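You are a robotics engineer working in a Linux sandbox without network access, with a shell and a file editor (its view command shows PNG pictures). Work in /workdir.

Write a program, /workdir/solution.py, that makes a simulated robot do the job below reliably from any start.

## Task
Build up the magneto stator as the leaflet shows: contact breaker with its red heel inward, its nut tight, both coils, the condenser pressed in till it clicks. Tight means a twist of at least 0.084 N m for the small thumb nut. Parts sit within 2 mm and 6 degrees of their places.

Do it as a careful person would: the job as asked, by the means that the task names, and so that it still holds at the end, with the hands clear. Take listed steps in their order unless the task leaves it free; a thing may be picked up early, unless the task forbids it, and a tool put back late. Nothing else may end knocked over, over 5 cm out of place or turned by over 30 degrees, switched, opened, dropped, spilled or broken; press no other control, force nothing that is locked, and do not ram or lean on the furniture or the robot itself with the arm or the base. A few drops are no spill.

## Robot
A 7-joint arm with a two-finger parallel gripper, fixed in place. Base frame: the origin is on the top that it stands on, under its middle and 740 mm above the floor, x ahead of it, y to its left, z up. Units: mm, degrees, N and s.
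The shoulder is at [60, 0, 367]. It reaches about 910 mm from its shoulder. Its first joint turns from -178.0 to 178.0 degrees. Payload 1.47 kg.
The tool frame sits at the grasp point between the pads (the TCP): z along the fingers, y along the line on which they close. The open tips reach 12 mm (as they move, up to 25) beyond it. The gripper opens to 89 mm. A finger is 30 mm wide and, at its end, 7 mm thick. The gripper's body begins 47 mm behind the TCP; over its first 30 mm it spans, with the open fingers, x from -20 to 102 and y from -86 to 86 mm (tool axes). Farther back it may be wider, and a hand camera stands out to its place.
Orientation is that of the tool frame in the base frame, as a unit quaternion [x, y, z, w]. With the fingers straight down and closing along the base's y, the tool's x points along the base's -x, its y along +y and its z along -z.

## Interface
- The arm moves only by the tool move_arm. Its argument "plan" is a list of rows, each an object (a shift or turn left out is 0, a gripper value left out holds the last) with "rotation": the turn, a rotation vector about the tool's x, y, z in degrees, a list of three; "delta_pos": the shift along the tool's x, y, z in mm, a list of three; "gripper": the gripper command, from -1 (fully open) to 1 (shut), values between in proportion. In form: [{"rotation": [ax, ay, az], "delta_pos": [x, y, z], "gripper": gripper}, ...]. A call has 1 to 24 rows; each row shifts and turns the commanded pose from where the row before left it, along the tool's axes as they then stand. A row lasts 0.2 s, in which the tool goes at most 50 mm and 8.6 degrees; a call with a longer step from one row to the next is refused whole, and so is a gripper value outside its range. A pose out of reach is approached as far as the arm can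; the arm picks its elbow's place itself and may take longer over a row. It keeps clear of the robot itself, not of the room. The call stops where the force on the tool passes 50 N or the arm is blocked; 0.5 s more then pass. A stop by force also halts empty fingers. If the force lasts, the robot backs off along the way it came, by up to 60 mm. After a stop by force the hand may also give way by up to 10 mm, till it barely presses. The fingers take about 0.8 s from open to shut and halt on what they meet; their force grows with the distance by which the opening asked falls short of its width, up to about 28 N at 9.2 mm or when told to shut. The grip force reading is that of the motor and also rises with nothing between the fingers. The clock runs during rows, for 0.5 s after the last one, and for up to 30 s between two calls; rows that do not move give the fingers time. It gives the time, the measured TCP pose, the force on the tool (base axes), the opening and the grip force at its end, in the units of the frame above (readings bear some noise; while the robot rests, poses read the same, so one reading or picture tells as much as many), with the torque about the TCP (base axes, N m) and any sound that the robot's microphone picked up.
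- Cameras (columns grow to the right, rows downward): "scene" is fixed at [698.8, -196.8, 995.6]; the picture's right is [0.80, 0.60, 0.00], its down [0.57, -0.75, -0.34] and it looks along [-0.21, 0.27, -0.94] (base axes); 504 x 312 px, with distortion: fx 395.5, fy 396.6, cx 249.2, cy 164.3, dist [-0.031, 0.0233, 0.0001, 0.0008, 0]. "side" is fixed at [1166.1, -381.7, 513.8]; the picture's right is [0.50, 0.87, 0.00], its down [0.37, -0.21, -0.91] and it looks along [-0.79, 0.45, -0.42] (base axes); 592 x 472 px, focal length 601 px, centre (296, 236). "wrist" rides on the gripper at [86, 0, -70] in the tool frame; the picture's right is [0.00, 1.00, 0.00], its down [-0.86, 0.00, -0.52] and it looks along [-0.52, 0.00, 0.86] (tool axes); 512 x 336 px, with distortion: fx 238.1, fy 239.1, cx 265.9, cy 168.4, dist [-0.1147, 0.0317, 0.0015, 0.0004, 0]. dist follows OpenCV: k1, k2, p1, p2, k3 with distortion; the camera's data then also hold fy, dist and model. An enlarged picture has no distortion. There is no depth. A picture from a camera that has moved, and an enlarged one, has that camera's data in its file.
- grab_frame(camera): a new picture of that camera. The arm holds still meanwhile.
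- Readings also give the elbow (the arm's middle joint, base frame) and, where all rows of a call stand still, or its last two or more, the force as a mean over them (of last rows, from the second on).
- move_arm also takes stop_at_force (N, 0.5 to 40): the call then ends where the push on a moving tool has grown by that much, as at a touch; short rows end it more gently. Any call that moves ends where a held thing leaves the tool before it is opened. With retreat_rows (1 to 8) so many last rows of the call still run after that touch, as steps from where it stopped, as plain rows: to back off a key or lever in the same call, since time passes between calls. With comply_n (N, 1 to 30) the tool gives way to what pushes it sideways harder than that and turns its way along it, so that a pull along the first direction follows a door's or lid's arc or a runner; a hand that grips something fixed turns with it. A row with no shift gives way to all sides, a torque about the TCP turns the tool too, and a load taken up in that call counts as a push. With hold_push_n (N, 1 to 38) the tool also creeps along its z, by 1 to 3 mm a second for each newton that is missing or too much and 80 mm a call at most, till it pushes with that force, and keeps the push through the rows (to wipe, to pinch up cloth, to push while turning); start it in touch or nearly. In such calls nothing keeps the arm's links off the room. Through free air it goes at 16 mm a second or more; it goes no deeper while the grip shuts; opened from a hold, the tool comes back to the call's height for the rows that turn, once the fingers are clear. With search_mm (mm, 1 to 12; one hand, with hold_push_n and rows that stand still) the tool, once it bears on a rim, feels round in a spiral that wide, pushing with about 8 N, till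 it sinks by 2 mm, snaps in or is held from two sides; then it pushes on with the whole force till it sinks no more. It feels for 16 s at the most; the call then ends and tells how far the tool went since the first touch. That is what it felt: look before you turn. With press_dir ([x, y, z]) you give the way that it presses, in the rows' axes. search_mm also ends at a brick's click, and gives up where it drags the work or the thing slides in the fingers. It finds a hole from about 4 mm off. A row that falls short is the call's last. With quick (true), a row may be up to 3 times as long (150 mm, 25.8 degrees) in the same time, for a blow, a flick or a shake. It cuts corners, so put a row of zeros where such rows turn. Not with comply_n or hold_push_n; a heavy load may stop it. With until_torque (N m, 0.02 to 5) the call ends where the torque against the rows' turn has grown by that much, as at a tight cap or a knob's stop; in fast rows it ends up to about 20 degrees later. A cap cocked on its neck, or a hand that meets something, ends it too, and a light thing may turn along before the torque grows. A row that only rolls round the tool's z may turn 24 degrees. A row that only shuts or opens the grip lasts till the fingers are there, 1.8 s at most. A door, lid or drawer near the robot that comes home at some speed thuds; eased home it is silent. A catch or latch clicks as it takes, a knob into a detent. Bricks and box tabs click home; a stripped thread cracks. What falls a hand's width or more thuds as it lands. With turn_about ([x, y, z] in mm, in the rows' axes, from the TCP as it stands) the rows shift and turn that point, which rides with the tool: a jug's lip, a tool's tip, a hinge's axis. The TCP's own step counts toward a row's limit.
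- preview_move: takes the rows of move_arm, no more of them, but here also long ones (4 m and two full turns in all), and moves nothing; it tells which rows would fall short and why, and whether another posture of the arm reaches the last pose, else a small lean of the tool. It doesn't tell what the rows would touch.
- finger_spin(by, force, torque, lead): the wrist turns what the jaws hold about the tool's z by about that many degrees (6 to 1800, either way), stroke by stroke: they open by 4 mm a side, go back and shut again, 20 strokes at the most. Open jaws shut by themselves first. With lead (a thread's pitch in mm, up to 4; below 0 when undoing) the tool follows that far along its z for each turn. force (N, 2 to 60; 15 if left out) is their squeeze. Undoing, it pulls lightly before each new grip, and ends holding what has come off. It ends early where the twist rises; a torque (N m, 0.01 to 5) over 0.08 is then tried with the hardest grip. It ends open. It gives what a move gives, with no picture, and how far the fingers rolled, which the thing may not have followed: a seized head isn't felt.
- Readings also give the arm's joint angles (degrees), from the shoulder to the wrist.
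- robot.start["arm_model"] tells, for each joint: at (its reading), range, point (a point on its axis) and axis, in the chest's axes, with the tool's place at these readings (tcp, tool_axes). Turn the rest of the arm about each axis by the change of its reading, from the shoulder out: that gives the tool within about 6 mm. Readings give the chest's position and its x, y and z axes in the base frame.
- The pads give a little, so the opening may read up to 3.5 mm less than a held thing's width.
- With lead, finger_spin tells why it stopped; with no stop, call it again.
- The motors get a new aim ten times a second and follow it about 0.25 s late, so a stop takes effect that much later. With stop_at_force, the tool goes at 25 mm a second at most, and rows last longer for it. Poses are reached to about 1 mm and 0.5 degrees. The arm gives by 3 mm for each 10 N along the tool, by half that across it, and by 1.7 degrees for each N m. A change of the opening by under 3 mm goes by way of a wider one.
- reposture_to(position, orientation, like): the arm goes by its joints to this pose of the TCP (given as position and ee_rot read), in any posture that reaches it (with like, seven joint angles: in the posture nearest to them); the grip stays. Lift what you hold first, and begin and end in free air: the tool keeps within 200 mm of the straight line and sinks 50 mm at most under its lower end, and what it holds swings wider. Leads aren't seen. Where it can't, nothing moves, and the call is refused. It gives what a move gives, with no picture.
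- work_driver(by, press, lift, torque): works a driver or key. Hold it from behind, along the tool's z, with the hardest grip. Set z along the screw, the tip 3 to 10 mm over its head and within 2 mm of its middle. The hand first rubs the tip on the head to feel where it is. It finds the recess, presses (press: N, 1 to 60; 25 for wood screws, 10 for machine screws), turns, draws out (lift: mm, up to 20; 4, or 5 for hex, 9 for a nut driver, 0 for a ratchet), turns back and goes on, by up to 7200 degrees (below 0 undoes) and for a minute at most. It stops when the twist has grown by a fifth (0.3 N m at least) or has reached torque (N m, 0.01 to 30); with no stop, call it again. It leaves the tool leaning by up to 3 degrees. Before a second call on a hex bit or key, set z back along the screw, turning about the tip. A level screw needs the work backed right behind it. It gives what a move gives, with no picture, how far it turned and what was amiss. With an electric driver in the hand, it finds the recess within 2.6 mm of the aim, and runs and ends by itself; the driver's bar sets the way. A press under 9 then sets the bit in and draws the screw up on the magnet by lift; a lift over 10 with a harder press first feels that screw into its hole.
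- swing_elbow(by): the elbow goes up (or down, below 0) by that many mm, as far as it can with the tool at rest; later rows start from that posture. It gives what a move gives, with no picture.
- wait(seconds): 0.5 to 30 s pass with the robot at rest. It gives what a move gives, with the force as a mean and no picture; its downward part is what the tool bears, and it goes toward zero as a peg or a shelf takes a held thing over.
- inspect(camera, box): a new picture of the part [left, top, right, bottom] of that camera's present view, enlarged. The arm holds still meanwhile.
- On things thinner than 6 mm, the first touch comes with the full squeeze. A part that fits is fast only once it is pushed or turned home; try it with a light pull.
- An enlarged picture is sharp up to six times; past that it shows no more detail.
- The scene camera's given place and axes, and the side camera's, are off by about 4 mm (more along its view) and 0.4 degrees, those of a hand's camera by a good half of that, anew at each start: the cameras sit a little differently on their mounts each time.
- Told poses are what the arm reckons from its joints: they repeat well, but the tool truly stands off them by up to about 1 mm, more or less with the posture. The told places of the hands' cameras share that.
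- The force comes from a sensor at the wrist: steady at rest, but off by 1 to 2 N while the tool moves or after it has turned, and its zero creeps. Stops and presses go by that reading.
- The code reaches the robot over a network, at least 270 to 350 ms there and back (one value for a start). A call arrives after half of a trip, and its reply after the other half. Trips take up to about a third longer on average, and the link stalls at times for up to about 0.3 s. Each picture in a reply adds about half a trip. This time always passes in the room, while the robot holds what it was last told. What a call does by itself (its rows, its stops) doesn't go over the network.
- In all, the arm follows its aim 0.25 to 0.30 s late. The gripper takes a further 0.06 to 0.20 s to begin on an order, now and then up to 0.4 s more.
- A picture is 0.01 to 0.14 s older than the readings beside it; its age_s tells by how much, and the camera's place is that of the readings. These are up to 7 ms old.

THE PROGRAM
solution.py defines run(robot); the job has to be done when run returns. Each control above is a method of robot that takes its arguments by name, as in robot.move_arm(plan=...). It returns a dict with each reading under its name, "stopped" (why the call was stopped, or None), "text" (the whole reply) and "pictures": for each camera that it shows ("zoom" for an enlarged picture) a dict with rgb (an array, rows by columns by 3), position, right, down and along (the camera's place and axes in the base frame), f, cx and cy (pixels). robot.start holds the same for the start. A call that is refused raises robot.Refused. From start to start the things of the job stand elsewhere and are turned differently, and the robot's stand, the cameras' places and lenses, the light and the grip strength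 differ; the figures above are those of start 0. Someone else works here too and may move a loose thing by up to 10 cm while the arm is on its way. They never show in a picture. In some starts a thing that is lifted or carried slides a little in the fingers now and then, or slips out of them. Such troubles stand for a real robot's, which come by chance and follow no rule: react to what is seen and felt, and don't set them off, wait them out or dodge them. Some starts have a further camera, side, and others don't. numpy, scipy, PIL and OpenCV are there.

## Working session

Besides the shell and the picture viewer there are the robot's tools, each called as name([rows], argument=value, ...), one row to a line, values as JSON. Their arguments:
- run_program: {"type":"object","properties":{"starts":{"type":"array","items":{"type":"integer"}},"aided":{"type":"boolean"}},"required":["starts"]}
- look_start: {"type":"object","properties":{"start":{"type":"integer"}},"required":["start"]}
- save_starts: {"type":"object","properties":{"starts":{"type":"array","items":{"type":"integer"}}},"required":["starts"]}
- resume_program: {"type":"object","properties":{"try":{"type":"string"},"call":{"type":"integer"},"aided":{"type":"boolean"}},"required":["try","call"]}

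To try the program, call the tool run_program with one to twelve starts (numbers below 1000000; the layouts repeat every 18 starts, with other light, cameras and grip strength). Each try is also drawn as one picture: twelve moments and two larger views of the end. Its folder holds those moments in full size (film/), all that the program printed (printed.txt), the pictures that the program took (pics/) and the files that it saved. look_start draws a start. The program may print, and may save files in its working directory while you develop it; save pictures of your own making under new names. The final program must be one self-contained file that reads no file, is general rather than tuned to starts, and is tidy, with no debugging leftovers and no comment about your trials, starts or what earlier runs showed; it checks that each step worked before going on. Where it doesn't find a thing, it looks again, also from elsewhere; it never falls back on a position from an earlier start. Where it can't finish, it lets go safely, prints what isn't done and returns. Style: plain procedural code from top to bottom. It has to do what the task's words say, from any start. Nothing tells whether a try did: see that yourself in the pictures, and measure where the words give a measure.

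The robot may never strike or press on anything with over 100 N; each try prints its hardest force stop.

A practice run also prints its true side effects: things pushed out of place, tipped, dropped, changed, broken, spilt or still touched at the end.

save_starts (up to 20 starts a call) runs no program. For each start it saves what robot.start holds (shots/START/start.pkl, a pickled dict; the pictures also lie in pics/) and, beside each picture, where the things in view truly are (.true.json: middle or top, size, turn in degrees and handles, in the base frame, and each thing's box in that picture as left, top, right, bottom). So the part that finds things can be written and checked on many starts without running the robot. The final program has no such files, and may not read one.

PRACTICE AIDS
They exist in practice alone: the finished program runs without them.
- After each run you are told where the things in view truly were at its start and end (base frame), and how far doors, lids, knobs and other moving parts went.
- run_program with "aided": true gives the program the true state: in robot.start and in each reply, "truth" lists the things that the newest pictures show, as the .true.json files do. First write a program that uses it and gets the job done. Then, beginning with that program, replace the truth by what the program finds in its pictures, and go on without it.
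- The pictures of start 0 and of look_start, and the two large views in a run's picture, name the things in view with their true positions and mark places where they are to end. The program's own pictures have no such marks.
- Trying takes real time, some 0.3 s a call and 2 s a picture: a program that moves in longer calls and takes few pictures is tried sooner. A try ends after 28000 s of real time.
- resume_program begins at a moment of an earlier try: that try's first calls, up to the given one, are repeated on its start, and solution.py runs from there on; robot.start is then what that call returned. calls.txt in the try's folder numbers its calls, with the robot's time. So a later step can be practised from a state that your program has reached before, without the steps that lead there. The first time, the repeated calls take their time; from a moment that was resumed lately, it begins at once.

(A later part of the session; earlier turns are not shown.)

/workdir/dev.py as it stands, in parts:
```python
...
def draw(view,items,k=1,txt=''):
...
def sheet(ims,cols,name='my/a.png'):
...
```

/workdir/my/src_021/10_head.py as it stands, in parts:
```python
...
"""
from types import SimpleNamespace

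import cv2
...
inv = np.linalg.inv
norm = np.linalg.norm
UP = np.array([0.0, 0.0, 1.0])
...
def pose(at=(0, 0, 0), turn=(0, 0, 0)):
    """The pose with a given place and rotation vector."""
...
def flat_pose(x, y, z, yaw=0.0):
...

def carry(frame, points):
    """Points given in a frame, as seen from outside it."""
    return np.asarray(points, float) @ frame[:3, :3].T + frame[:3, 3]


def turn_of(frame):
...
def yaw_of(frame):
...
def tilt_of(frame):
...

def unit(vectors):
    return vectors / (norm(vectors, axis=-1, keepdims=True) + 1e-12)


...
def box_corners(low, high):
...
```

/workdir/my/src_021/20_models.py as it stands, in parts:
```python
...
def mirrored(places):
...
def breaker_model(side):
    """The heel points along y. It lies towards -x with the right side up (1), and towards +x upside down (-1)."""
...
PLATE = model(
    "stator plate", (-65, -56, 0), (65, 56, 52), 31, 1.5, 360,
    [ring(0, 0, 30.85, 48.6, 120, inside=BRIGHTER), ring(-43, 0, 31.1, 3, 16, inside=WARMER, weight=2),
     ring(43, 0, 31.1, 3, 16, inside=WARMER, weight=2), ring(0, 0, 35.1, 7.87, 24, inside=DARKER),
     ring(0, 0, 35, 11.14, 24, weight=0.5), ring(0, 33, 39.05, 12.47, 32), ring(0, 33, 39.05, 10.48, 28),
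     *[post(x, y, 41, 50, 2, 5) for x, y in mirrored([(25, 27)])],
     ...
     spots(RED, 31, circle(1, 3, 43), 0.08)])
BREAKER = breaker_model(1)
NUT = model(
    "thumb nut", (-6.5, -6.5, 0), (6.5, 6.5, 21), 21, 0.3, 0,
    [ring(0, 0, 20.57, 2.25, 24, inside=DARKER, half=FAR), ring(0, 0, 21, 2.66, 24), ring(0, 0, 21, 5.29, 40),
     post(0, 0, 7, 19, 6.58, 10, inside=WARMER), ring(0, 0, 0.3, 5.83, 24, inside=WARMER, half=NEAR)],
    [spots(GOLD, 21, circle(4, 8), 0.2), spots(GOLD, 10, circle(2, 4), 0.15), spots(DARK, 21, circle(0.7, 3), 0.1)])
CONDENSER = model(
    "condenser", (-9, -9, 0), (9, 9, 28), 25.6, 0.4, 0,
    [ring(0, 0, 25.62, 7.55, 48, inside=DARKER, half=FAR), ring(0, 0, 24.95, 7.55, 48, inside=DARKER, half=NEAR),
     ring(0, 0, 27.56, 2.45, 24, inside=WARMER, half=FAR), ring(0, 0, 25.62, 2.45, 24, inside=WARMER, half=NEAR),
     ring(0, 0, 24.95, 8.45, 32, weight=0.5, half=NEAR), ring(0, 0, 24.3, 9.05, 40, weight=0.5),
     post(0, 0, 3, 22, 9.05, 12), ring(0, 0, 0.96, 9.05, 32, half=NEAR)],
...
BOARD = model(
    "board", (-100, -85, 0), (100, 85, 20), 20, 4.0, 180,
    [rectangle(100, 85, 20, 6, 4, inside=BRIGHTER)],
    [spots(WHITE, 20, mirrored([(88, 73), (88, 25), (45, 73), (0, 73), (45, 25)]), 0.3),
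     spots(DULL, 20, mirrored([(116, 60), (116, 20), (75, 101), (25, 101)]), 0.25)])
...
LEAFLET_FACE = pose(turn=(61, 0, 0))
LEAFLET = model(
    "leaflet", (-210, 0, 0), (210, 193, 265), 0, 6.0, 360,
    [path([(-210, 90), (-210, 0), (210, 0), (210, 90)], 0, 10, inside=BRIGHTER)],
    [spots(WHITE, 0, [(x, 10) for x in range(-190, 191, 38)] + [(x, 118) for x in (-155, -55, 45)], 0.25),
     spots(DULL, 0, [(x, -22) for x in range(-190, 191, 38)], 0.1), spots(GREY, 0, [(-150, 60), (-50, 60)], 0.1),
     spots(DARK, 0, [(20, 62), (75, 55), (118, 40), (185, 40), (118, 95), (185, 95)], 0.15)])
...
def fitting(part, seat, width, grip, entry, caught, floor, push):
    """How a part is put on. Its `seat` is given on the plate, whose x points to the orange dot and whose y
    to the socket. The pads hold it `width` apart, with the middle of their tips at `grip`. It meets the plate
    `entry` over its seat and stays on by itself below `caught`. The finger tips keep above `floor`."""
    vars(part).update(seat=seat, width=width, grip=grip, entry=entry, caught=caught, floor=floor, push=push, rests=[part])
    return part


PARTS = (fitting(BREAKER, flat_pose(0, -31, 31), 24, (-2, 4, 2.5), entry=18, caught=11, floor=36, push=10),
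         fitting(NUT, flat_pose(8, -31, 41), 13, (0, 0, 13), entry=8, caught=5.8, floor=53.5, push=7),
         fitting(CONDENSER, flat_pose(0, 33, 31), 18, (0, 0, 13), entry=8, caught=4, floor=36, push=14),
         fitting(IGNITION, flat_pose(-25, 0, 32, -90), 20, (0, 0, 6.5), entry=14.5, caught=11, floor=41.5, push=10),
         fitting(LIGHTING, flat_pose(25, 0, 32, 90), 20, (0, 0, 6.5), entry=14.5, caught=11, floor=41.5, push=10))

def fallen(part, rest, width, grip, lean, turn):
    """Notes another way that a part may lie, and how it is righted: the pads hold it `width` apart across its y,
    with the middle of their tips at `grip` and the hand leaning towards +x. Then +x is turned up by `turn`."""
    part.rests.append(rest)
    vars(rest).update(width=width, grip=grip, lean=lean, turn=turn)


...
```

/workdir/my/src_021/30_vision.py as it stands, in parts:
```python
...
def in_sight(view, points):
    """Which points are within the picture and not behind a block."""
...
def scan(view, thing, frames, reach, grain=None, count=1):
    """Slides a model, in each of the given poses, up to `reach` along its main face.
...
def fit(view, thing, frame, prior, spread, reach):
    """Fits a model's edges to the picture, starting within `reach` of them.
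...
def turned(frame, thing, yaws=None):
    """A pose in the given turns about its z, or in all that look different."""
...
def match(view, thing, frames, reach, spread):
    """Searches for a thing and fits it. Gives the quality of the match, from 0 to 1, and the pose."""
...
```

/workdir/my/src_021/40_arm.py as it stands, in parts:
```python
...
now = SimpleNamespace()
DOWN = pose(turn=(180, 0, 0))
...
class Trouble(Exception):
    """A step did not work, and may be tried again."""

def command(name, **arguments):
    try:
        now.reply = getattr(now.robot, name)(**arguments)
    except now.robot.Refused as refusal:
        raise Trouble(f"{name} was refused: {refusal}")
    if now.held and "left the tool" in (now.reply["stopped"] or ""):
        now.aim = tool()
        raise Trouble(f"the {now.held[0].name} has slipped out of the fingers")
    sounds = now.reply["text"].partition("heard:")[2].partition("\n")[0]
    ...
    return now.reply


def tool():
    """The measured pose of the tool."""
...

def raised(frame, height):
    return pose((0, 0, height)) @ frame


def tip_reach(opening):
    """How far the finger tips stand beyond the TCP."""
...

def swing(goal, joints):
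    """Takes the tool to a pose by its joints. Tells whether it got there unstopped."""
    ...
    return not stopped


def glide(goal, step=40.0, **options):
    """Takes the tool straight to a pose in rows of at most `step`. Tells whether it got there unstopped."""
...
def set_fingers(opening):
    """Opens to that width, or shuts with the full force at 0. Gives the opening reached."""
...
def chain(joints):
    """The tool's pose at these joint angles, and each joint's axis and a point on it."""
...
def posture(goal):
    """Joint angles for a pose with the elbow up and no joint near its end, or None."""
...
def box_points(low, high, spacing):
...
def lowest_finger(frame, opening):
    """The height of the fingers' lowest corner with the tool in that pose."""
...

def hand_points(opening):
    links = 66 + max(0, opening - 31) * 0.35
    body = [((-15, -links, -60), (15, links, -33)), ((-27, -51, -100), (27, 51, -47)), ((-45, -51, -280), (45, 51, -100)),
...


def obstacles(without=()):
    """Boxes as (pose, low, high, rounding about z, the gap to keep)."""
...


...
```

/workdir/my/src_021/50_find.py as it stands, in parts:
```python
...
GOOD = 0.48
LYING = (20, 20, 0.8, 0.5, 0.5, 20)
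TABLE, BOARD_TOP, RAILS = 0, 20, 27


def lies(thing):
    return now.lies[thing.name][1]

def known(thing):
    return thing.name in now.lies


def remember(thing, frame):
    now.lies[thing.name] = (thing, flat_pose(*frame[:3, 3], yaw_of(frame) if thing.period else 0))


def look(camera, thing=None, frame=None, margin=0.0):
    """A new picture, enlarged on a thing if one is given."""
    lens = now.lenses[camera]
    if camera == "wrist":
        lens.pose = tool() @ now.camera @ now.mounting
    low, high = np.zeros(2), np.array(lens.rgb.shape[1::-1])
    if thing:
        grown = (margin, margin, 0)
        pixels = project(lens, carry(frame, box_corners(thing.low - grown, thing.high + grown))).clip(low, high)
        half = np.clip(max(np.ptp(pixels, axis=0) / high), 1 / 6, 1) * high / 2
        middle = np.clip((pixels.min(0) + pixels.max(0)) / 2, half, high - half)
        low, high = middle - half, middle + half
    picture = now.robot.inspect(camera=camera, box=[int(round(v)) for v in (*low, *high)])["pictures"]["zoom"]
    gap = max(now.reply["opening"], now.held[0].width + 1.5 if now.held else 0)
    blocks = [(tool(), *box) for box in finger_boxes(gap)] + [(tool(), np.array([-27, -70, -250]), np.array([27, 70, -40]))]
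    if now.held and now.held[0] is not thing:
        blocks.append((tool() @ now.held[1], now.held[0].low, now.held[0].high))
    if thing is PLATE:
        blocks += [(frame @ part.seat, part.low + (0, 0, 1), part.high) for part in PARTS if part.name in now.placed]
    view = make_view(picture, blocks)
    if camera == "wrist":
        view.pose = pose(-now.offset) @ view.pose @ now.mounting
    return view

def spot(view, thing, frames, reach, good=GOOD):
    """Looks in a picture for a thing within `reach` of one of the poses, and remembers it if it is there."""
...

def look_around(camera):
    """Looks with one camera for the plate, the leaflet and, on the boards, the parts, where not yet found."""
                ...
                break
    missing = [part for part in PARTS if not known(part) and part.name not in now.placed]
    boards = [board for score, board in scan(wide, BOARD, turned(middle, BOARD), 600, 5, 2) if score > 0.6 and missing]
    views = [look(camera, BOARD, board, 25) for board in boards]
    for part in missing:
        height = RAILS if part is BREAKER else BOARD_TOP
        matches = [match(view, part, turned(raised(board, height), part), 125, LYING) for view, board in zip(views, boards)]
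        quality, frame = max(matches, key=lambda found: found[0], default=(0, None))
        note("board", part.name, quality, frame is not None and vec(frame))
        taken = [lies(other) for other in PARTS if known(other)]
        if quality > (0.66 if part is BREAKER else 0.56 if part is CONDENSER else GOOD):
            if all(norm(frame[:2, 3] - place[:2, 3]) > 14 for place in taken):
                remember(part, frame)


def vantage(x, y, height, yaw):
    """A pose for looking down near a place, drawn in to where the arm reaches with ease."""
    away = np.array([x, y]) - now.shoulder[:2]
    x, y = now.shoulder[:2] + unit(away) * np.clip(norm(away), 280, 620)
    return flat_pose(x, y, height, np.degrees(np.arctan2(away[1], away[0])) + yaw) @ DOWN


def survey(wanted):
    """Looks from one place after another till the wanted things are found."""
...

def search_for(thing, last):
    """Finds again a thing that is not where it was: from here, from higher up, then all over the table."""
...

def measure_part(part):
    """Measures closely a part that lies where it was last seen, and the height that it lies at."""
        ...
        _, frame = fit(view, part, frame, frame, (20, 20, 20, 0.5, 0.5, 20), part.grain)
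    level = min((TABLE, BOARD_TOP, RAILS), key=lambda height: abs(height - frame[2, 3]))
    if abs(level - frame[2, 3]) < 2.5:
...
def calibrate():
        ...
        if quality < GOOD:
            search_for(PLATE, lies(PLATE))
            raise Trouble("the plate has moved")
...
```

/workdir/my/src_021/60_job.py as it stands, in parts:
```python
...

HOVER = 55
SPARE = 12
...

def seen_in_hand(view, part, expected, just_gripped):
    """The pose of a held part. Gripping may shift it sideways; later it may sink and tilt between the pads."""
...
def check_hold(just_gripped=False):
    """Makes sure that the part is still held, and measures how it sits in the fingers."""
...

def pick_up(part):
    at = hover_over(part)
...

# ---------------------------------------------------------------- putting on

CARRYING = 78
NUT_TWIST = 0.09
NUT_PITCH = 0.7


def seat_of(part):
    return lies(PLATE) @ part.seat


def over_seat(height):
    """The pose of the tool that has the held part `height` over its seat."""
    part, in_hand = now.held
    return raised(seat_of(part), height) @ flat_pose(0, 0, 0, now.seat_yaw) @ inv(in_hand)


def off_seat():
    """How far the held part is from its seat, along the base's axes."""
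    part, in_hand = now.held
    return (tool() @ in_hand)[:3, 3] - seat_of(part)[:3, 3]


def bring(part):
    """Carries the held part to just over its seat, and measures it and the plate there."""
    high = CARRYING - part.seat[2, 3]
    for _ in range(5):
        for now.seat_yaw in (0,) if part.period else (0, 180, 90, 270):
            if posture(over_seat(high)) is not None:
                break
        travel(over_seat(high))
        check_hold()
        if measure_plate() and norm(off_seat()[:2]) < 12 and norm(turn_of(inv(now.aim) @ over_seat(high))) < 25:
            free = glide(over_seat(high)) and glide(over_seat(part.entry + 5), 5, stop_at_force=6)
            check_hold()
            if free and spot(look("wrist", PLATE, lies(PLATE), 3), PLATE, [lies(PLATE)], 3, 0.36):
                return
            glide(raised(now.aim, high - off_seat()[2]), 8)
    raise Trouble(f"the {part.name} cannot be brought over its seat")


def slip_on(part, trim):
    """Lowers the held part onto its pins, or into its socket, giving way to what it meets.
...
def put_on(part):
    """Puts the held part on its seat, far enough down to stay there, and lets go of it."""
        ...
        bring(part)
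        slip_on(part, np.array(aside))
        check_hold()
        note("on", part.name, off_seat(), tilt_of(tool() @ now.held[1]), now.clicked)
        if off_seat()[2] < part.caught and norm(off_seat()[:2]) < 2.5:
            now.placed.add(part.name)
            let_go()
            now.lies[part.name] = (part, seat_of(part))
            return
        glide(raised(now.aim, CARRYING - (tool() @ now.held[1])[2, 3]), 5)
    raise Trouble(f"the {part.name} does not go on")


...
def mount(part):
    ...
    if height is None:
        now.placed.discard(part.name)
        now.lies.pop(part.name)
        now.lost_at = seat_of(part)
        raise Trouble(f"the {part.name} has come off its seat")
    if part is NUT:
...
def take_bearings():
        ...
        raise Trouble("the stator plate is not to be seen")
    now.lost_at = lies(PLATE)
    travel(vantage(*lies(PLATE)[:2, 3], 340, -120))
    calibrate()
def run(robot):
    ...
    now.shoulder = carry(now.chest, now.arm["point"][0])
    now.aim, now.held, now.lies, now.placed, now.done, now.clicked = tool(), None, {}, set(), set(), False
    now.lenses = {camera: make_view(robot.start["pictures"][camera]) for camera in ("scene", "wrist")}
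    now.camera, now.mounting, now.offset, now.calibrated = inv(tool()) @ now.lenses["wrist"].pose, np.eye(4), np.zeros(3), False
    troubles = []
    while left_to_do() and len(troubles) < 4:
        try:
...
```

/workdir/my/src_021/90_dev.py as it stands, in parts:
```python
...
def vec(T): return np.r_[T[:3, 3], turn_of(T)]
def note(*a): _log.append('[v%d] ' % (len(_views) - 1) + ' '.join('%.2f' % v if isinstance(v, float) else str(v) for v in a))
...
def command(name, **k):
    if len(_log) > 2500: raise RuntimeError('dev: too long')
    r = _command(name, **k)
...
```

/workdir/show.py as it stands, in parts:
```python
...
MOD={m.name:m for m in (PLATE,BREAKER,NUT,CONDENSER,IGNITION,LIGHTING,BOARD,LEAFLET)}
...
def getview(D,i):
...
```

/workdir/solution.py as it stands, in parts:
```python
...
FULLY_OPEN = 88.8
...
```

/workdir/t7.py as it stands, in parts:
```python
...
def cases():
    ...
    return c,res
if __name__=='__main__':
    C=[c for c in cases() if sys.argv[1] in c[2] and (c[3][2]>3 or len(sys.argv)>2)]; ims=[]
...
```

View /workdir/my/a.png

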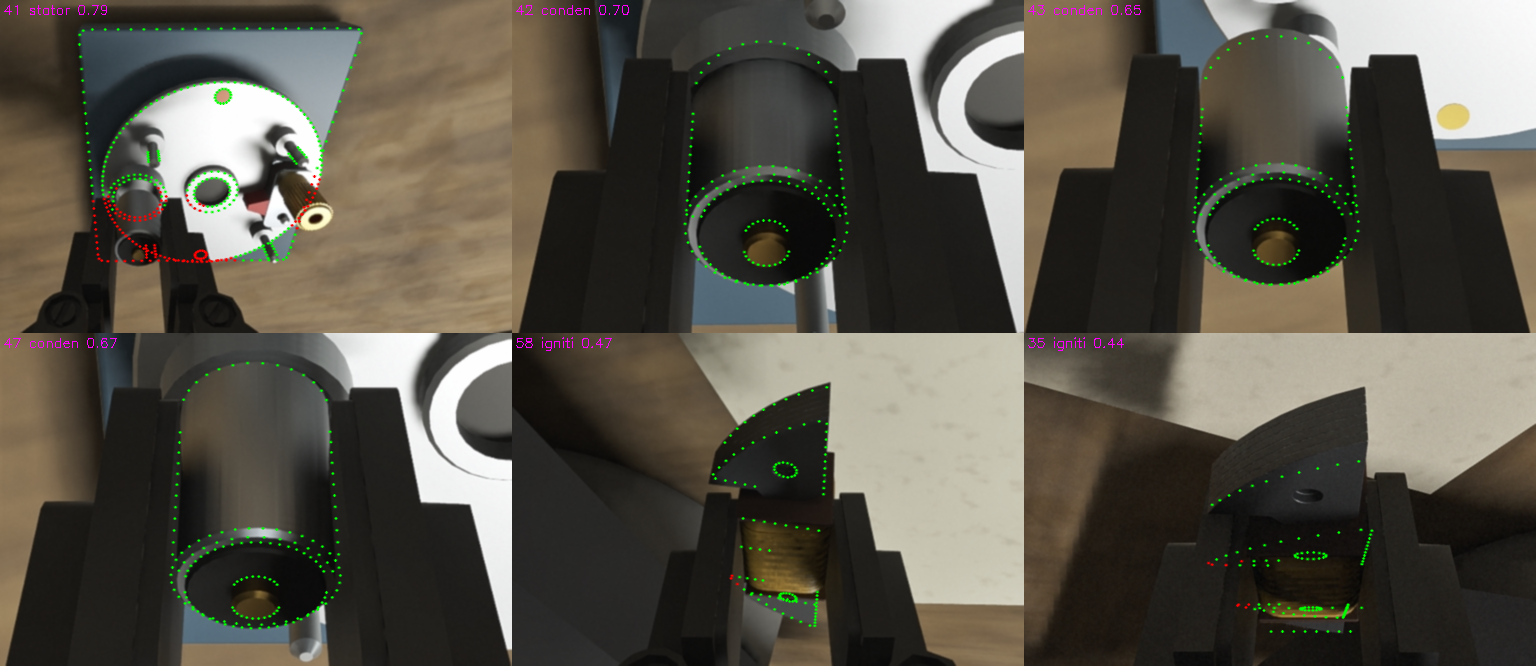

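```bash
cd /workdir; python3 - <<'E'
import re
def sub(fn, old, new, cnt=1):
    s=open(fn).read(); assert s.count(old)>=1, (fn, old); open(fn,'w').write(s.replace(old,new) if cnt==0 else s.replace(old,new,cnt))
def between(fn, a, b, new):
    s=open(fn).read(); i=s.index(a); j=s.index(b,i) if b else len(s); open(fn,'w').write(s[:i]+new+s[j:])

sub('src/10_head.py','from types import SimpleNamespace\n','from itertools import product\nfrom types import SimpleNamespace\n')
sub('src/10_head.py','''def carry(frame, points):''','''def raised(frame, height):
    return pose((0, 0, height)) @ frame


def carry(frame, points):''')
sub('src/10_head.py','''def unit(vectors):''','''def alike(frame, other, distance, angle):
    return norm(frame[:3, 3] - other[:3, 3]) < distance and norm(turn_of(inv(frame) @ other)) < angle


def unit(vectors):''')
sub('src/40_arm.py','''def raised(frame, height):
    return pose((0, 0, height)) @ frame


''','')
sub('src/20_models.py','floor=floor, push=push, rests=[part])','floor=floor, push=push,\n                      rests=[part], turn=0)')
sub('src/20_models.py','''BREAKER = breaker_model(1)
''','''# The plate's base, disc, boss, socket and pins as solids: low corner, high corner, rounding, the gap to keep.
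PLATE.solids = [((-65, -56, 0), (65, 56, 15.4), 0, 2), ((0, 0, 0), (0, 0, 31), 48.6, 2), ((0, 0, 0), (0, 0, 35), 11.2, 2),
                ((0, 33, 0), (0, 33, 39), 12.5, 3),
                *[((x, y, 0), (x, y, 50), 2.5, 4) for x, y in mirrored([(25, 27)]) + [(-9, -31), (8, -31)]]]
BREAKER = breaker_model(1)
''')

between('src/40_arm.py','def obstacles(',None,'''def obstacles(without=None, finely=False):
    """Boxes as (pose, low, high, rounding about z, the gap to keep)."""
    base = np.eye(4)
    boxes = [(base, (-135, -130, 0), (135, 220, 100), 0, 8), (base, (60, 0, 0), (60, 0, 420), 65, 15),
             (base, (-100, 180, 0), (-100, 180, 1000), 40, 15), (base, (-2000, -2000, -500), (2000, 2000, 0), 0, 2),
             *[(board, BOARD.low, BOARD.high, 0, 2) for board in now.boards], *now.holders.values()]
    for thing, frame in whereabouts():
        if thing is LEAFLET:
            boxes.append((frame @ LEAFLET_FACE, (-215, 0, -60), (215, 305, 0), 0, 25))
        elif thing is PLATE and finely:
            boxes += [(frame, *solid) for solid in PLATE.solids]
        elif thing.name != without:
            boxes.append((frame, thing.low, thing.high, 0, 5))
    return boxes


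def crowding(points, boxes):
    """How near the points come to the boxes: 0 if they keep all gaps, 1 if they just touch one box."""
    total, bounds = 0.0, box_corners(points.min(0), points.max(0))
    for frame, low, high, rounding, gap in boxes:
        corners = (bounds - frame[:3, 3]) @ frame[:3, :3]
        if max(*(low - corners.max(0)), *(corners.min(0) - high)) < gap + rounding:
            local = (points - frame[:3, 3]) @ frame[:3, :3]
            x, y, z = np.maximum(low - local, local - high).T
            beside = np.hypot(x.clip(0), y.clip(0)) + np.minimum(np.maximum(x, y), 0) - rounding
            total += max(0, 1 - np.maximum(beside, z).min() / gap) ** 2
    return total


def travel(goal):
    """Takes the tool through free air to a pose, over a higher way where the direct one is not clear."""
    points = hand_points(now.reply["opening"])
    if now.held:
        thing, in_hand = now.held
        points = np.vstack([points, carry(in_hand, box_points(thing.low, thing.high, 8))])
    boxes = obstacles(now.held and now.held[0].name)
    allowed = 0.04 + 1.1 * max(crowding(carry(end, points), boxes) for end in (now.aim, goal))
    for height in (0, 40, 100, 180, 260):
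        start, end = (lifted(frame, min(height, 340 - frame[2, 3])) for frame in (now.aim, goal))
        first, last = posture(start) if height else np.array(now.reply["joint angles"]), posture(end)
        if first is None or last is None:
            continue
        way = [chain(first + share * (last - first))[0] for share in np.linspace(0, 1, 25)]
        if max(crowding(carry(frame, points), boxes) for frame in way) <= allowed:
            break
    else:
        raise Trouble("no clear way")
    if (height and not glide(start)) or not swing(end, last) or (height and not glide(goal)):
        raise Trouble("stopped on the way")
''')
sub('src/40_arm.py','''def swing(goal, joints):''','''def lifted(frame, height):
    """A pose of the tool so much higher: drawn back along the fingers, unless they lean far over."""
    way = -frame[:3, 2] if tilt_of(frame @ DOWN) < 29 else UP
    return pose(max(height, 0) * way / way[2]) @ frame


def swing(goal, joints):''')
sub('src/40_arm.py','''

def command(name''','''

def known(thing):
    return thing.name in now.lies


def lies(thing):
    return now.lies[thing.name][1]


def seat_of(part):
    return lies(PLATE) @ part.seat


def whereabouts():
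    """Each thing whose place is known, as (model, pose)."""
    return [*now.lies.values(), *[(part, seat_of(part)) for part in PARTS if part.name in now.placed and known(PLATE)]]


def remember(thing, frame):
    now.lies[thing.name] = (thing, flat_pose(*frame[:3, 3], yaw_of(frame) if thing.period else 0))


def lose(thing, near):
    """Notes that a thing has to be searched for, near that pose."""
    now.lies.pop(thing.name, None)
    now.placed.discard(thing.name)
    now.lost_near[thing.name] = flat_pose(*near[:2, 3], 0, yaw_of(near))


def command(name''')
between('src/50_find.py','def lies(thing)','def look(','')
sub('src/50_find.py','TABLE, BOARD_TOP, RAILS = 0, 20, 27','LEVELS = TABLE, BOARD_TOP, RAILS, DISC = 0, 20, 27, 31\nTILE = 240')
sub('src/50_find.py','''    if thing is PLATE:
        blocks +=''','''    if known(LEAFLET):
        blocks.append((lies(LEAFLET) @ LEAFLET_FACE, np.array([-210, 15, -1]), np.array([210, 305, 0])))
    if thing is PLATE:
        blocks +=''')
between('src/50_find.py','    missing = [part for part','def vantage','''    missing = [part for part in PARTS if not known(part) and part.name not in now.placed]
    boards = [board for score, board in scan(wide, BOARD, turned(middle, BOARD), 600, 5, 2) if score > 0.6]
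    views = [look(camera, BOARD, board, 25) for board in boards]
    for view, board in zip(views, boards):
        if all(norm(board[:2, 3] - other[:2, 3]) > 100 for other in now.boards):
            now.boards.append(fit(view, BOARD, board, board, (20, 20, 0.01, 0.01, 0.01, 10), 8)[1])
            note("BOARD", vec(board), vec(now.boards[-1]))
    for part in missing:
        height = RAILS if part is BREAKER else BOARD_TOP
        matches = [match(view, part, turned(raised(board, height), part), 125, LYING) for view, board in zip(views, boards)]
        quality, frame = max(matches, key=lambda found: found[0], default=(0, None))
        note("board", part.name, quality, frame is not None and vec(frame))
        if quality > (0.66 if part is BREAKER else 0.56 if part is CONDENSER else GOOD) and is_vacant(frame):
            remember(part, frame)


''')
sub('src/50_find.py','''def look_around(camera):''','''def is_vacant(frame):
    """Whether no part is known to be at that place."""
    return all(norm(frame[:2, 3] - place[:2, 3]) > 10 for thing, place in whereabouts() if thing is not PLATE)


def look_around(camera):''')
between('src/50_find.py','def search_for(','def measure_part','''def find_plate():
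    """Finds the plate again after it has been moved: from here, from higher up, then all over the table."""
    last = lies(PLATE)
    for yaw in (None, 0, 120, -120):
        if yaw is not None:
            travel(vantage(*last[:2, 3], 220, yaw))
        view = look("wrist") if yaw is None else look("wrist", PLATE, last, 130)
        rough = scan(view, PLATE, turned(flat_pose(*last[:2, 3], TABLE, yaw_of(last)), PLATE, range(-45, 46, 5)), 160)[0][1]
        if spot(look("wrist", PLATE, rough, 12), PLATE, turned(rough, PLATE, range(-45, 46, 5)), 10):
            return
    del now.lies[PLATE.name]
    try:
        survey([PLATE])
    finally:
        now.lies.setdefault(PLATE.name, (PLATE, last))


def measure_plate():
    """Measures the plate closely. Where it has been moved, searches for it and tells so with False."""
    last = lies(PLATE)
    if spot(look("wrist", PLATE, last, 3), PLATE, turned(last, PLATE, (0, -3, 3)), 6, 0.36):
        return True
    find_plate()
    return False


def on_level(view, thing, frame, level):
    """The pose on another level at which a thing shows at the same place in the picture."""
    face, eye = carry(frame, (0, 0, thing.top)), view.pose[:3, 3]
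    return pose((face - eye) * (level - frame[2, 3]) / (face[2] - eye[2])) @ frame


def crossing(views, points):
    """The point that is nearest to the lines of sight through one point in each view."""
    ways = [unit(point - view.pose[:3, 3]) for view, point in zip(views, points)]
    across = [np.eye(3) - np.outer(way, way) for way in ways]
    return np.linalg.solve(sum(across), sum(matrix @ point for matrix, point in zip(across, points)))


def agreement(views, thing, frame):
    """How well one pose suits all views, and the pose that they give together."""
    found = [fit(view, thing, frame, frame, (1.5, 1.5, 0.5, 1, 1, 4), 2) for view in views]
    shares, gaps = [share for share, _ in found], [inv(frame) @ fitted for _, fitted in found]
    mean = np.average([np.r_[gap[:3, 3], turn_of(gap)] for gap in gaps], 0, np.square(shares) + 1e-6)
    frame = frame @ pose(mean[:3], mean[3:])
    scores = [scan(view, thing, [frame], 1)[0][0] for view in views]
    return (np.mean(shares) + np.mean(scores)) / 2, frame


def identify(views, part, near):
    """In which of its ways, and where, a part lies by several views. Gives the quality, the model and the pose."""
    found = []
    for rest in part.rests:
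        pivot = flat_pose(0, 0, rest.top)
        seen = [(*max((match(view, rest, turned(flat_pose(*near[:2, 3], level), rest), 28, LYING)
                       for level in (TABLE, BOARD_TOP + 5)), key=lambda entry: entry[0]), view) for view in views]
        _, frames, clearest = zip(*sorted(seen, key=lambda entry: -entry[0])[:2])
        x, y, z = crossing(clearest, [(frame @ pivot)[:3, 3] for frame in frames]) - pivot[:3, 3]
        level = min(LEVELS, key=lambda height: abs(height - z))
        for frame in frames:
            for start in turned(flat_pose(x, y, level if abs(level - z) < 2.5 else z, yaw_of(frame)), rest, (0, 180)):
                found.append((*agreement(views, rest, start), rest))
    quality, frame, rest = max(found, key=lambda entry: entry[0])
    note("identify", part.name, [(part.rests.index(r), round(float(q), 2)) for q, _, r in found])
    frame, pivot = flat_pose(*frame[:3, 3], yaw_of(frame)), flat_pose(0, 0, rest.top)
    for roll, pitch in product((0, -12, 12), (0, -8, 8, -16, 16, -24, 24)) if rest.period else ():
        found.append((*agreement(views, rest, frame @ pivot @ pose(turn=(roll, pitch, 0)) @ inv(pivot)), rest))
    tilted, leaning, _ = max(found, key=lambda entry: entry[0])
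    return (tilted, rest, leaning) if tilted > quality + 0.08 else (quality, rest, frame)


def examine(part, near):
    """Looks at a place closely from three sides, and remembers the part if it is there."""
    views = []
    for yaw in (-120, 0, 120):
        try:
            travel(vantage(*near[:2, 3], 125, yaw))
        except Trouble:
            travel(vantage(*near[:2, 3], 300, yaw))
        views.append(look("wrist", part, near, 35))
    quality, rest, frame = identify(views, part, near)
    note("examine", part.name, part.rests.index(rest), quality, vec(frame))
    if quality < 0.45 or not is_vacant(frame):
        return False
    now.lies[part.name] = (rest, frame)
    view = look("wrist")
    now.boards = [fit(view, BOARD, board, board, (8, 8, 0.01, 0.01, 0.01, 2), 8)[1] for board in now.boards]
    spot(view, PLATE, turned(lies(PLATE), PLATE, range(-15, 16, 5)), 120)
    return True


def sighting(camera, part, place):
    """The likeliest pose of a part within a tile of the table, or None."""
    view = look(camera, part, place, TILE / 2)
    if not in_sight(view, carry(place, box_corners((-TILE / 3, -TILE / 3, 0), (TILE / 3, TILE / 3, 0)))).any():
        return None
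    rough = [(*entry, rest) for rest in part.rests for entry in scan(view, rest, turned(place, rest), TILE / 2 + 10, count=2)]
    best = (0.42, None)
    for score, frame, rest in sorted(rough, key=lambda entry: -entry[0])[:4]:
        if score > 0.3 and best[0] < 0.65:
            close = look(camera, rest, frame, 15)
            for other, level in product(part.rests, (TABLE, BOARD_TOP + 5)):
                quality, found = match(close, other, turned(on_level(view, rest, frame, level), other), 12, LYING)
                if quality > best[0] and is_vacant(found):
                    best = (quality, found)
        note("sighting", camera, part.rests.index(rest), score, best[0], vec(frame))
    return best[1]


def search_for(part):
    """Finds a part that has fallen or been moved: first near where it was lost, then farther round."""
    centre, tried = flat_pose(*now.lost_near.get(part.name, lies(PLATE))[:2, 3], BOARD_TOP / 2), []
    tiles = sorted(product((-TILE, 0, TILE), repeat=2), key=norm)
    for height, yaw, count in ((220, 0, 1), (220, 120, 1), (340, -120, 9), (340, 0, 9), (340, 120, 9)):
        for camera, tile in product(("wrist", "scene"), tiles[:count]):
            if not alike(now.aim, vantage(*centre[:2, 3], height, yaw), 1, 1):
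                travel(vantage(*centre[:2, 3], height, yaw))
            near = sighting(camera, part, centre @ flat_pose(*tile, 0))
            if near is not None and all(norm(near[:2, 3] - place) > 15 for place in tried):
                if examine(part, near):
                    return
                tried.append(near[:2, 3])
    survey([part])
    if not known(part):
        raise Trouble(f"the {part.name} is not to be seen")


''')
sub('src/50_find.py','min((TABLE, BOARD_TOP, RAILS), key','min(LEVELS, key')
sub('src/50_find.py','search_for(PLATE, lies(PLATE))','find_plate()')

between('src/60_job.py','HOVER = 55','def seen_in_hand','''CARRYING = 78


def ways_to_hold(thing):
    """Grips as (strain, proper, width, the tool's pose in the thing's axes). A proper grip serves for putting
    the part on or, if it has fallen, for righting it. With the others it can only be moved to a freer place."""
    def reaching(frame, width, depth=0, aside=0):
        return frame @ DOWN @ pose((aside, 0, depth - tip_reach(width)))

    if thing.turn:
        leans = [(0, pose(turn=(0, thing.lean, 0)) @ flat_pose(0, 0, 0, 180 * (2 * thing.lean > thing.turn)))]
    else:
        leans = [(max(1.4 * pitch, -pitch) + 2.5 * abs(roll), flat_pose(0, 0, 0, yaw) @ pose(turn=(roll, pitch, 0)))
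                 for yaw, pitch, roll in product(range(0, 360, 180 if thing.period else 15), range(-28, 29, 4),
                                                 range(-15, 16, 5) if thing.period else [0])]
    ways = []
    for strain, lean in leans:
        grip = reaching(pose(thing.grip) @ lean, thing.width)
        ways.append((strain, True, thing.width, raised(grip, max(0, 2.5 - lowest_finger(grip, thing.width + 12)))))
    for yaw, pitch, aside, depth in product(range(0, 360, 90 if thing.period else 30), (0, 20, -20, -40),
                                            (0, 6, -6, 11, -11), (2, 5, 10)):
        width = (thing.high - thing.low)[0 if yaw % 180 else 1]
        lean = pose((thing.low + thing.high) / 2, (0, 0, yaw)) @ pose(turn=(0, pitch, 0))
        if width < 40:
            ways.append((90 + abs(pitch) / 2 + abs(aside) - 2 * depth, False, width, reaching(lean, width, depth, aside)))
    return ways


def effort(at, above, hand, load, boxes):
    """How hard it is for the hand to go between two poses with a load: little room, or an awkward posture."""
    cost = 75 * crowding(np.vstack([carry(at, hand), carry(above, hand), carry(above, load)]), boxes)
    postures = [posture(frame) for frame in (at, above)] if cost < 400 else [None]
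    if any(joints is None for joints in postures):
        return np.inf
    return cost + sum(2 * max(0, 15 - joints[5]) for joints in postures) + abs(postures[0][6] - now.reply["joint angles"][6]) / 90


def plan_grip(part):
    """The best grip on a part as it lies: a proper one if there is room for it, and upright if it can be."""
    thing, where = now.lies[part.name]
    boxes, load = obstacles(part.name, finely=True), box_points(thing.low, thing.high, 8)
    ways = [(strain + extra, proper, width + spare, frame @ flat_pose(0, 0, 0, 0), grip)
            for strain, proper, width, grip in ways_to_hold(thing) for extra, spare in ((0, 12), (25, 6))
            for frame in turned(where, thing, range(0, 360, thing.period or 360))]
    best = SimpleNamespace(cost=400, at=None)
    for strain, proper, opening, frame, grip in sorted(ways, key=lambda way: way[0]):
        if strain >= best.cost:
            break
        at, final = frame @ grip, proper and thing is part
        above = lifted(at, max(CARRYING - frame[2, 3], 45))
        cost = strain + effort(at, above, hand_points(opening), carry(inv(grip), load), boxes)
        cost += 80 * sum(alike(at, failed, 7, 22) for failed in now.failed_grips)
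        if cost < best.cost and not (final and part.period and posture(seat_of(part) @ grip) is None):
            frame = frame if thing.period else flat_pose(*frame[:3, 3], yaw_of(at))
            best = SimpleNamespace(cost=cost, at=at, above=above, opening=opening, thing=thing, where=frame,
                                   final=final, turn=thing.turn * proper)
    if best.at is None:
        lose(part, where)
        raise Trouble(f"there is no way to grip the {part.name}")
    note("grip", part.name, best.cost, tilt_of(best.at @ DOWN), best.final, best.turn, best.opening, posture(best.at))
    return best


def find_grip(part):
    """Measures a part and its neighbours from over it, or searches for it. Gives the grip to take."""
    set_fingers(60)
    if known(part):
        grip = plan_grip(part)
        for _ in range(4):
            if not grip.final:
                break
            travel(grip.above)
            view = look("wrist", part, lies(part), 75)
            for other, place in list(now.lies.values()):
                if other in PARTS and other is not part and norm(place[:2, 3] - lies(part)[:2, 3]) < 90:
                    spot(view, other, turned(place, other), 22)
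            if not (spot(view, part, turned(lies(part), part), 25) and measure_part(part)):
                break
            before, grip = grip, plan_grip(part)
            if alike(before.at, grip.at, 8, 10):
                return grip
        lose(part, lies(part))
    search_for(part)
    grip = plan_grip(part)
    travel(grip.above)
    return grip


''')
between('src/60_job.py','def pick_up(part):','# ---------------------------------------------------------------- putting on','''def take(grip):
    """Goes down from over a thing, grips it and lifts it."""
    thing = grip.thing
    lose(thing, grip.where)
    now.failed_grips.append(grip.at)
    set_fingers(grip.opening)
    if not (glide(grip.above) and glide(grip.at, 5, stop_at_force=8)):
        glide(grip.above, 10)
        raise Trouble(f"something is in the way of gripping the {thing.name}")
    if set_fingers(0) < 5:
        set_fingers(grip.opening)
        raise Trouble(f"the fingers have missed the {thing.name}")
    now.held = (thing, inv(tool()) @ grip.where)
    if grip.final:
        check_hold(just_gripped=True)
    now.failed_grips.pop()
    glide(grip.above, 12)


def let_go():
    """Opens the fingers a little and lifts them clear."""
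    set_fingers(now.reply["opening"] + 6.5)
    now.held = None
    glide(lifted(now.aim, 45), 15)


def set_down(turn=0):
    """Sets the held thing down on a free place of a board, with its +x turned up by `turn`."""
    thing, in_hand = now.held
    tipped = pose(turn=(0, -turn, 0))
    corners = carry(tipped, box_corners(thing.low, thing.high))
    tipped = pose((*-corners[:, :2].mean(0), -corners[:, 2].min())) @ tipped
    hand, load = hand_points(now.reply["opening"] + 7), carry(in_hand, box_points(thing.low, thing.high, 8))
    boxes, room = obstacles(thing.name), box_points((-45, -45, 3), (45, 45, 10), 6)
    _, _, width, next_grip = min(ways_to_hold(thing), key=lambda way: way[0])
    places = [board @ flat_pose(x, y, BOARD_TOP) for board in now.boards for x, y in product((-60, -30, 0, 30, 60), (-45, 0, 45))]
    places = [(norm(place[:2, 3] - tool()[:2, 3]) / 30 + 10 * crowding(carry(place, room), boxes), place) for place in places]
    best = (300, None, None)
    for (strain, place), yaw in product(sorted(places, key=lambda entry: entry[0]), range(0, 360, 30)):
        if strain >= best[0]:
            break
        where = place @ flat_pose(0, 0, 0, yaw) @ tipped
        at, again = where @ inv(in_hand), where @ next_grip if not turn else flat_pose(*where[:2, 3], 50, yaw) @ DOWN
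        cost = strain + norm(turn_of(inv(now.aim) @ at)) / 30 + effort(at, lifted(at, CARRYING - BOARD_TOP), hand, load, boxes)
        if cost < best[0]:
            cost += effort(again, lifted(again, CARRYING - BOARD_TOP), hand_points(width + 12), hand[:1], boxes)
            best = min(best, (cost, at, where), key=lambda entry: entry[0])
    _, at, where = best
    if at is None:
        raise Trouble(f"there is no place to set the {thing.name} down")
    note("set_down", thing.name, turn, best[0], vec(where), posture(at))
    travel(lifted(at, CARRYING - BOARD_TOP))
    if glide(raised(at, 12), 8, stop_at_force=6):
        glide(raised(at, -8), 1, stop_at_force=3)
    lose(thing, where)
    let_go()


def pick_up(part):
    """Takes a part into the grip for putting it on. First rights it, or moves it to a freer place, if need be."""
    for _ in range(7):
        grip = find_grip(part)
        if grip.final and part in (BREAKER, NUT):
            now.holders.setdefault(part.name, (flat_pose(*grip.where[:2, 3], TABLE, yaw_of(grip.where)), *part.holder, 0, 2))
        take(grip)
        if grip.final:
            return check_hold()
        set_down(grip.turn)
    raise Trouble(f"the {part.name} cannot be got into a good grip")


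def get_clear():
    """Frees the hand after a trouble: notes what it has lost, rises, and sets down what it still holds."""
    if now.held and now.reply["opening"] < 5:
        thing, now.held = now.held[0], None
        lose(thing, pose((now.lost_near[thing.name][:3, 3] + tool()[:3, 3]) / 2))
        set_fingers(30)
    if not now.held and now.reply["finger_force"] > 5 and now.reply["opening"] > 5:
        set_fingers(now.reply["opening"] + 6.5)
    if not glide(lifted(now.aim, 115 - now.aim[2, 3]), 10):
        command("swing_elbow", by=150)
        glide(lifted(now.aim, 115 - now.aim[2, 3]), 10)
    if now.held:
        set_down()


''')
sub('src/60_job.py','frame @ flat_pose(0, 0, 0, 0), grip)','frame, grip)')
sub('src/60_job.py','CARRYING = 78\nNUT_TWIST','NUT_TWIST')
sub('src/60_job.py','''def seat_of(part):
    return lies(PLATE) @ part.seat


''','')
between('src/60_job.py','        slip_on(part, np.array(aside))','    raise Trouble(f"the {part.name} does not go on")','''        slip_on(part, np.array(aside))
        before, snapped = now.held, part is CONDENSER and now.clicked
        if not snapped:
            check_hold()
        note("on", part.name, off_seat(), tilt_of(tool() @ now.held[1]), now.clicked)
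        if snapped or off_seat()[2] < part.caught and norm(off_seat()[:2]) < 2.5:
            now.placed.add(part.name)
            return let_go()
        now.held = before
        glide(raised(now.aim, CARRYING - (tool() @ now.held[1])[2, 3]), 5)
''')
sub('src/60_job.py','''        now.placed.discard(part.name)
        now.lies.pop(part.name)
        now.lost_at = seat_of(part)
''','''        lose(part, seat_of(part))
''')
sub('src/60_job.py','''    now.lost_at = lies(PLATE)
''','')
sub('src/60_job.py','''    now.aim, now.held, now.lies, now.placed, now.done, now.clicked = tool(), None, {}, set(), set(), False
''','''    now.aim, now.held, now.placed, now.done, now.clicked = tool(), None, set(), set(), False
    now.lies, now.lost_near, now.boards, now.holders, now.failed_grips = {}, {}, [], {}, []
''')
sub('src/60_job.py','len(troubles) < 4','len(troubles) < 12')
sub('src/20_models.py','''

def fallen(part''','''
# What the breaker and the nut rest on at first, as a box under them: two rails and a peg.
BREAKER.holder, NUT.holder = ((-19, -13, 0), (19, 13, 27)), ((-2, -2, 0), (2, 2, 27))


def fallen(part''')
sub('src/40_arm.py','''def hand_points(opening):''','''@cache
def hand_points(opening):''')
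sub('src/10_head.py','from itertools','from functools import cache\nfrom itertools')
E
./build.sh dev; grep -n "lies\[" src/6*.py src/5*.py | head -20; python3 - <<'E'
import pickle,glob
s=pickle.load(open(sorted(glob.glob('/workdir/shots/*/start.pkl'))[0],'rb'))
print(open(glob.glob('/workdir/shots/0/*scene*.true.json')[0] if glob.glob('/workdir/shots/0/*scene*.true.json') else glob.glob('/workdir/shots/0/*/*scene*.true.json')[0]).read().replace('\n','').replace('  ','')[:1500])
E
```

```text
1464 solution.py
src/60_job.py:44:    thing, where = now.lies[part.name]
src/50_find.py:119:    del now.lies[PLATE.name]
src/50_find.py:193:    now.lies[part.name] = (rest, frame)
{"time_s": 0.0, "things": [{"name": "stator plate", "centre": [507.0, -23.0, 26.0], "size": [130.0, 112.0, 52.0], "yaw": 74.0, "tilt": 0, "foot_top_z": [0.0, 52.0], "box": [200, 175, 266, 239]}, {"name": "ignition coil", "centre": [183.0, 130.0, 30.0], "size": [26.0, 85.0, 20.0], "yaw": 158.0, "tilt": 0, "foot_top_z": [20.0, 40.0], "box": [164, 86, 192, 103]}, {"name": "lighting coil", "centre": [748.0, 148.0, 30.0], "size": [26.0, 85.0, 20.0], "yaw": 160.0, "tilt": 0, "foot_top_z": [20.0, 40.0], "box": [338, 199, 366, 221]}, {"name": "contact breaker", "centre": [296.0, 50.0, 32.0], "size": [30.0, 24.0, 10.0], "yaw": 9.0, "tilt": 0, "foot_top_z": [27.0, 37.0], "box": [181, 131, 193, 142]}, {"name": "small thumb nut", "centre": [295.0, 123.0, 31.0], "size": [13.0, 13.0, 21.0], "yaw": 1.0, "tilt": 0, "foot_top_z": [20.0, 41.0], "box": [203, 113, 208, 120]}, {"name": "condenser", "centre": [646.0, 71.0, 34.0], "size": [18.0, 18.0, 28.0], "yaw": 173.0, "tilt": 0, "foot_top_z": [20.0, 48.0], "box": [295, 203, 303, 213]}, {"name": "stator parts board", "centre": [261.0, 82.0, 14.0], "size": [200.0, 170.0, 27.0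], "yaw": 2.0, "tilt": 0, "foot_top_z": [0.0, 27.0], "box": [138, 83, 234, 168]}]}
```

```bash
cd /workdir; cat > ed.py <<'E'
def sub(fn, old, new):
    fn='/workdir/src/'+fn; s=open(fn).read(); assert s.count(old)==1, (fn, s.count(old), old); open(fn,'w').write(s.replace(old,new))
def between(fn, a, b, new):
    fn='/workdir/src/'+fn; s=open(fn).read(); i=s.index(a); j=s.index(b,i) if b else len(s); open(fn,'w').write(s[:i]+new+s[j:])
E
python3 - <<'E'
from ed import *
sub('20_models.py','''# What the breaker and the nut rest on at first, as a box under them: two rails and a peg.
BREAKER.holder, NUT.holder = ((-19, -13, 0), (19, 13, 27)), ((-2, -2, 0), (2, 2, 27))
''','''# The radius of what the breaker and the nut rest on at first: two rails and a peg.
HOLDERS = {BREAKER.name: 22, NUT.name: 2}
''')
sub('60_job.py','''        if grip.final and part in (BREAKER, NUT):
            now.holders.setdefault(part.name, (flat_pose(*grip.where[:2, 3], TABLE, yaw_of(grip.where)), *part.holder, 0, 2))
''','''        if part.name in HOLDERS:
            now.holders.setdefault(part.name, (flat_pose(*grip.where[:2, 3], TABLE), (0, 0, 0), (0, 0, RAILS), HOLDERS[part.name], 2))
''')
sub('60_job.py','sum(2 * max(0, 15 - joints[5]) for joints in postures)','sum(np.clip(16 - 2 * joints[5], 0, 30) for joints in postures)')
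sub('50_find.py','''    return flat_pose(x, y, height, np.degrees(np.arctan2(away[1], away[0])) + yaw) @ DOWN
''','''    frame = flat_pose(x, y, height, np.degrees(np.arctan2(away[1], away[0])) + yaw) @ DOWN
    while frame[2, 3] < 340 and crowding(carry(frame, hand_points(FULLY_OPEN)), obstacles()) > 0.1:
        frame = raised(frame, 20)
    return frame
''')
sub('50_find.py','"""A pose for looking down near a place, drawn in to where the arm reaches with ease."""','"""A pose for looking down near a place: drawn in to where the arm reaches with ease, and higher if need be."""')
sub('50_find.py','''        try:
            travel(vantage(*near[:2, 3], 125, yaw))
        except Trouble:
            travel(vantage(*near[:2, 3], 300, yaw))
''','''        travel(vantage(*near[:2, 3], 125, yaw))
''')
sub('50_find.py','if not known(part) and part.name not in now.placed]','if not (known(part) or part.name in now.placed or now.held)]')
sub('60_job.py','''                if other in PARTS and other is not part and''','''                if other.name != part.name and other is not PLATE and other is not LEAFLET and''')
E
cat > src/97_drop.py <<'E'

_rng = None
def truth_of(part):
    for t in now.reply.get('truth') or []:
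        if part.name in t['name']: return t
def drop(part):
    """Lets the held part fall at a random point of the carry."""
    global _rng
    _rng = _rng or np.random.default_rng(int(abs(lies(PLATE)[0, 3]) * 1000))
    now.seat_yaw = 0
    goal = over_seat(CARRYING - part.seat[2, 3]); start = now.aim
    if part in PARTS[:2] and _rng.random() < 0.75:
        mid = pose((goal[:3, 3] - start[:3, 3]) * _rng.uniform(0, 0.7)) @ start
        for yaw in _rng.permutation([0, 90, 180, 270]):
            at = flat_pose(*mid[:2, 3], 110 + 30 * (part is BREAKER), yaw) @ pose(turn=(0, -(55 if part is NUT else 80), 0)) @ DOWN
            j = posture(at)
            if j is not None and j[5] > 10 and crowding(carry(at, hand_points(40)), obstacles()) == 0:
                travel(at); now.held = None; set_fingers(part.width + 12); command('wait', seconds=1)
                travel(vantage(*at[:2, 3], 150, 0)); return
    way, turn = goal[:3, 3] - start[:3, 3], turn_of(inv(start) @ goal)
    count = int(np.ceil(norm(way) / 24)); turn = turn * min(1, 7 * count / norm(turn))
    rows = [{"delta_pos": ((start @ pose(turn=turn * i / count))[:3, :3].T @ way / count).tolist(), "rotation": (turn / count).tolist()} for i in range(count)]
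    k = int(_rng.integers(0, count - 1))
    rows[k]['gripper'] = 1 - 2 * (part.width + 8) / FULLY_OPEN
    now.held = None
    command('move_arm', plan=rows[:min(k + 4, 24)]); command('wait', seconds=1); now.aim = tool()
_pick_up, _dropped = pick_up, set()
def pick_up(part):
    _pick_up(part)
    if part.name not in _dropped:
        _dropped.add(part.name); held = now.held; drop(part); set_fingers(0); now.held = held
        raise Trouble('dev drop')
_examine = examine
def examine(part, near):
    r = _examine(part, near); command('wait', seconds=0.5); t = truth_of(part)
    note('IS', part.name, t and (t['centre'], t['yaw'], t['tilt']), r and carry(lies(part), (now.lies[part.name][0].low + now.lies[part.name][0].high) / 2))
    return r
_mount = mount
def mount(part):
    if part is NUT and part.name in _dropped and QUICK:
        pick_up(part); put_on(part); now.done.add(part.name)
    else: _mount(part)
QUICK = True
E
sed -i 's/^ truth)/ drop) cat src\/[1-8]*.py src\/90_dev.py src\/97_drop.py > solution.py;;\n truth)/' build.sh; sed -i 's/len(_log) > 2500/len(_log) > 4000/' src/90_dev.py; ./build.sh drop
cat > t8.py <<'E'
# identify() on the run-020 corpus (zoom + two close views)
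import sys,re
from show import *
from t7 import cases
import dev
dev.note=lambda *a:None
from multiprocessing import Pool
def one(c):
    run,v,name,(cen,yaw,tilt,zz)=c; D=load(run); part=MOD[name]; t=time.process_time()
    q,rest,T=identify([getview(D,v+k) for k in (1,2,3)],part,flat_pose(cen[0]+6,cen[1]-5,0))
    return c,q,[r is rest for r in part.rests].index(True),carry(T,(rest.low+rest.high)/2)-cen,yaw_of(T),tilt_of(T),time.process_time()-t,draw(getview(D,v+3),[(rest,T)],1,run[4:]+' %d'%v)
if __name__=='__main__':
    ims=[]
    for c,q,r,e,yaw,tilt,t,im in Pool(2).map(one,[c for c in cases() if c[3][2]>3]):
        print(c[0][4:],c[1],c[2][:7],'tilt',c[3][2],'-> rest',r,'q %.2f'%q,e,'yaw %.0f tilt %.0f %.1fs'%(yaw,tilt,t)); ims+=[im]*(c[2]=='condenser' or 3<c[3][2]<60)
    sheet(ims[:12],3)
E
sed -i 's/part.rests.index(r), /[x is r for x in part.rests].index(True), /; s/part.rests.index(rest)/[x is rest for x in part.rests].index(True)/' src/50_find.py; sed -i 's/if part in PARTS\[:2\] and/if (part is NUT or part is BREAKER) and/' src/97_drop.py; python3 t8.py
```

```text
1507 solution.pymultiprocessing.pool.RemoteTraceback: 
"""
Traceback (most recent call last):
  File "/workdir/t8.py", line 10, in one
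    q,rest,T=identify([getview(D,v+k) for k in (1,2,3)],part,flat_pose(cen[0]+6,cen[1]-5,0))
             ~~~~~~~~^^^^^^^^^^^^^^^^^^^^^^^^^^^^^^^^^^^^^^^^^^^^^^^^^^^^^^^^^^^^^^^^^^^^^^^
  File "/workdir/src/50_find.py", line 173, in identify
    found.append((*agreement(views, rest, start), rest))
                   ~~~~~~~~~^^^^^^^^^^^^^^^^^^^^
  File "/workdir/src/50_find.py", line 157, in agreement
    scores = [scan(view, thing, [frame], 1)[0][0] for view in views]
              ~~~~^^^^^^^^^^^^^^^^^^^^^^^^^
  File "/workdir/src/30_vision.py", line 100, in scan
    rgb = cv2.GaussianBlur(view.rgb, (0, 0), 0.4 * step / pixel) if step > 1.5 * pixel else view.rgb
          ~~~~~~~~~~~~~~~~^^^^^^^^^^^^^^^^^^^^^^^^^^^^^^^^^^^^^^
cv2.error: OpenCV(4.12.0) /io/opencv/modules/imgproc/src/smooth.dispatch.cpp:293: error: (-215:Assertion failed) ksize.width > 0 && ksize.width % 2 == 1 && ksize.height > 0 && ksize.height % 2 == 1 in function 'createGaussianKernels'

"""

The above exception was the direct cause of the following exception:

Traceback (most recent call last):
  File "/workdir/t8.py", line 14, in <module>
    for c,q,r,e,yaw,tilt,t,im in Pool(2).map(one,[c for c in cases() if c[3][2]>3]):
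                                 ~~~~~~~~~~~^^^^^^^^^^^^^^^^^^^^^^^^^^^^^^^^^^^^^^^
cv2.error: OpenCV(4.12.0) /io/opencv/modules/imgproc/src/smooth.dispatch.cpp:293: error: (-215:Assertion failed) ksize.width > 0 && ksize.width % 2 == 1 && ksize.height > 0 && ksize.height % 2 == 1 in function 'createGaussianKernels'
```

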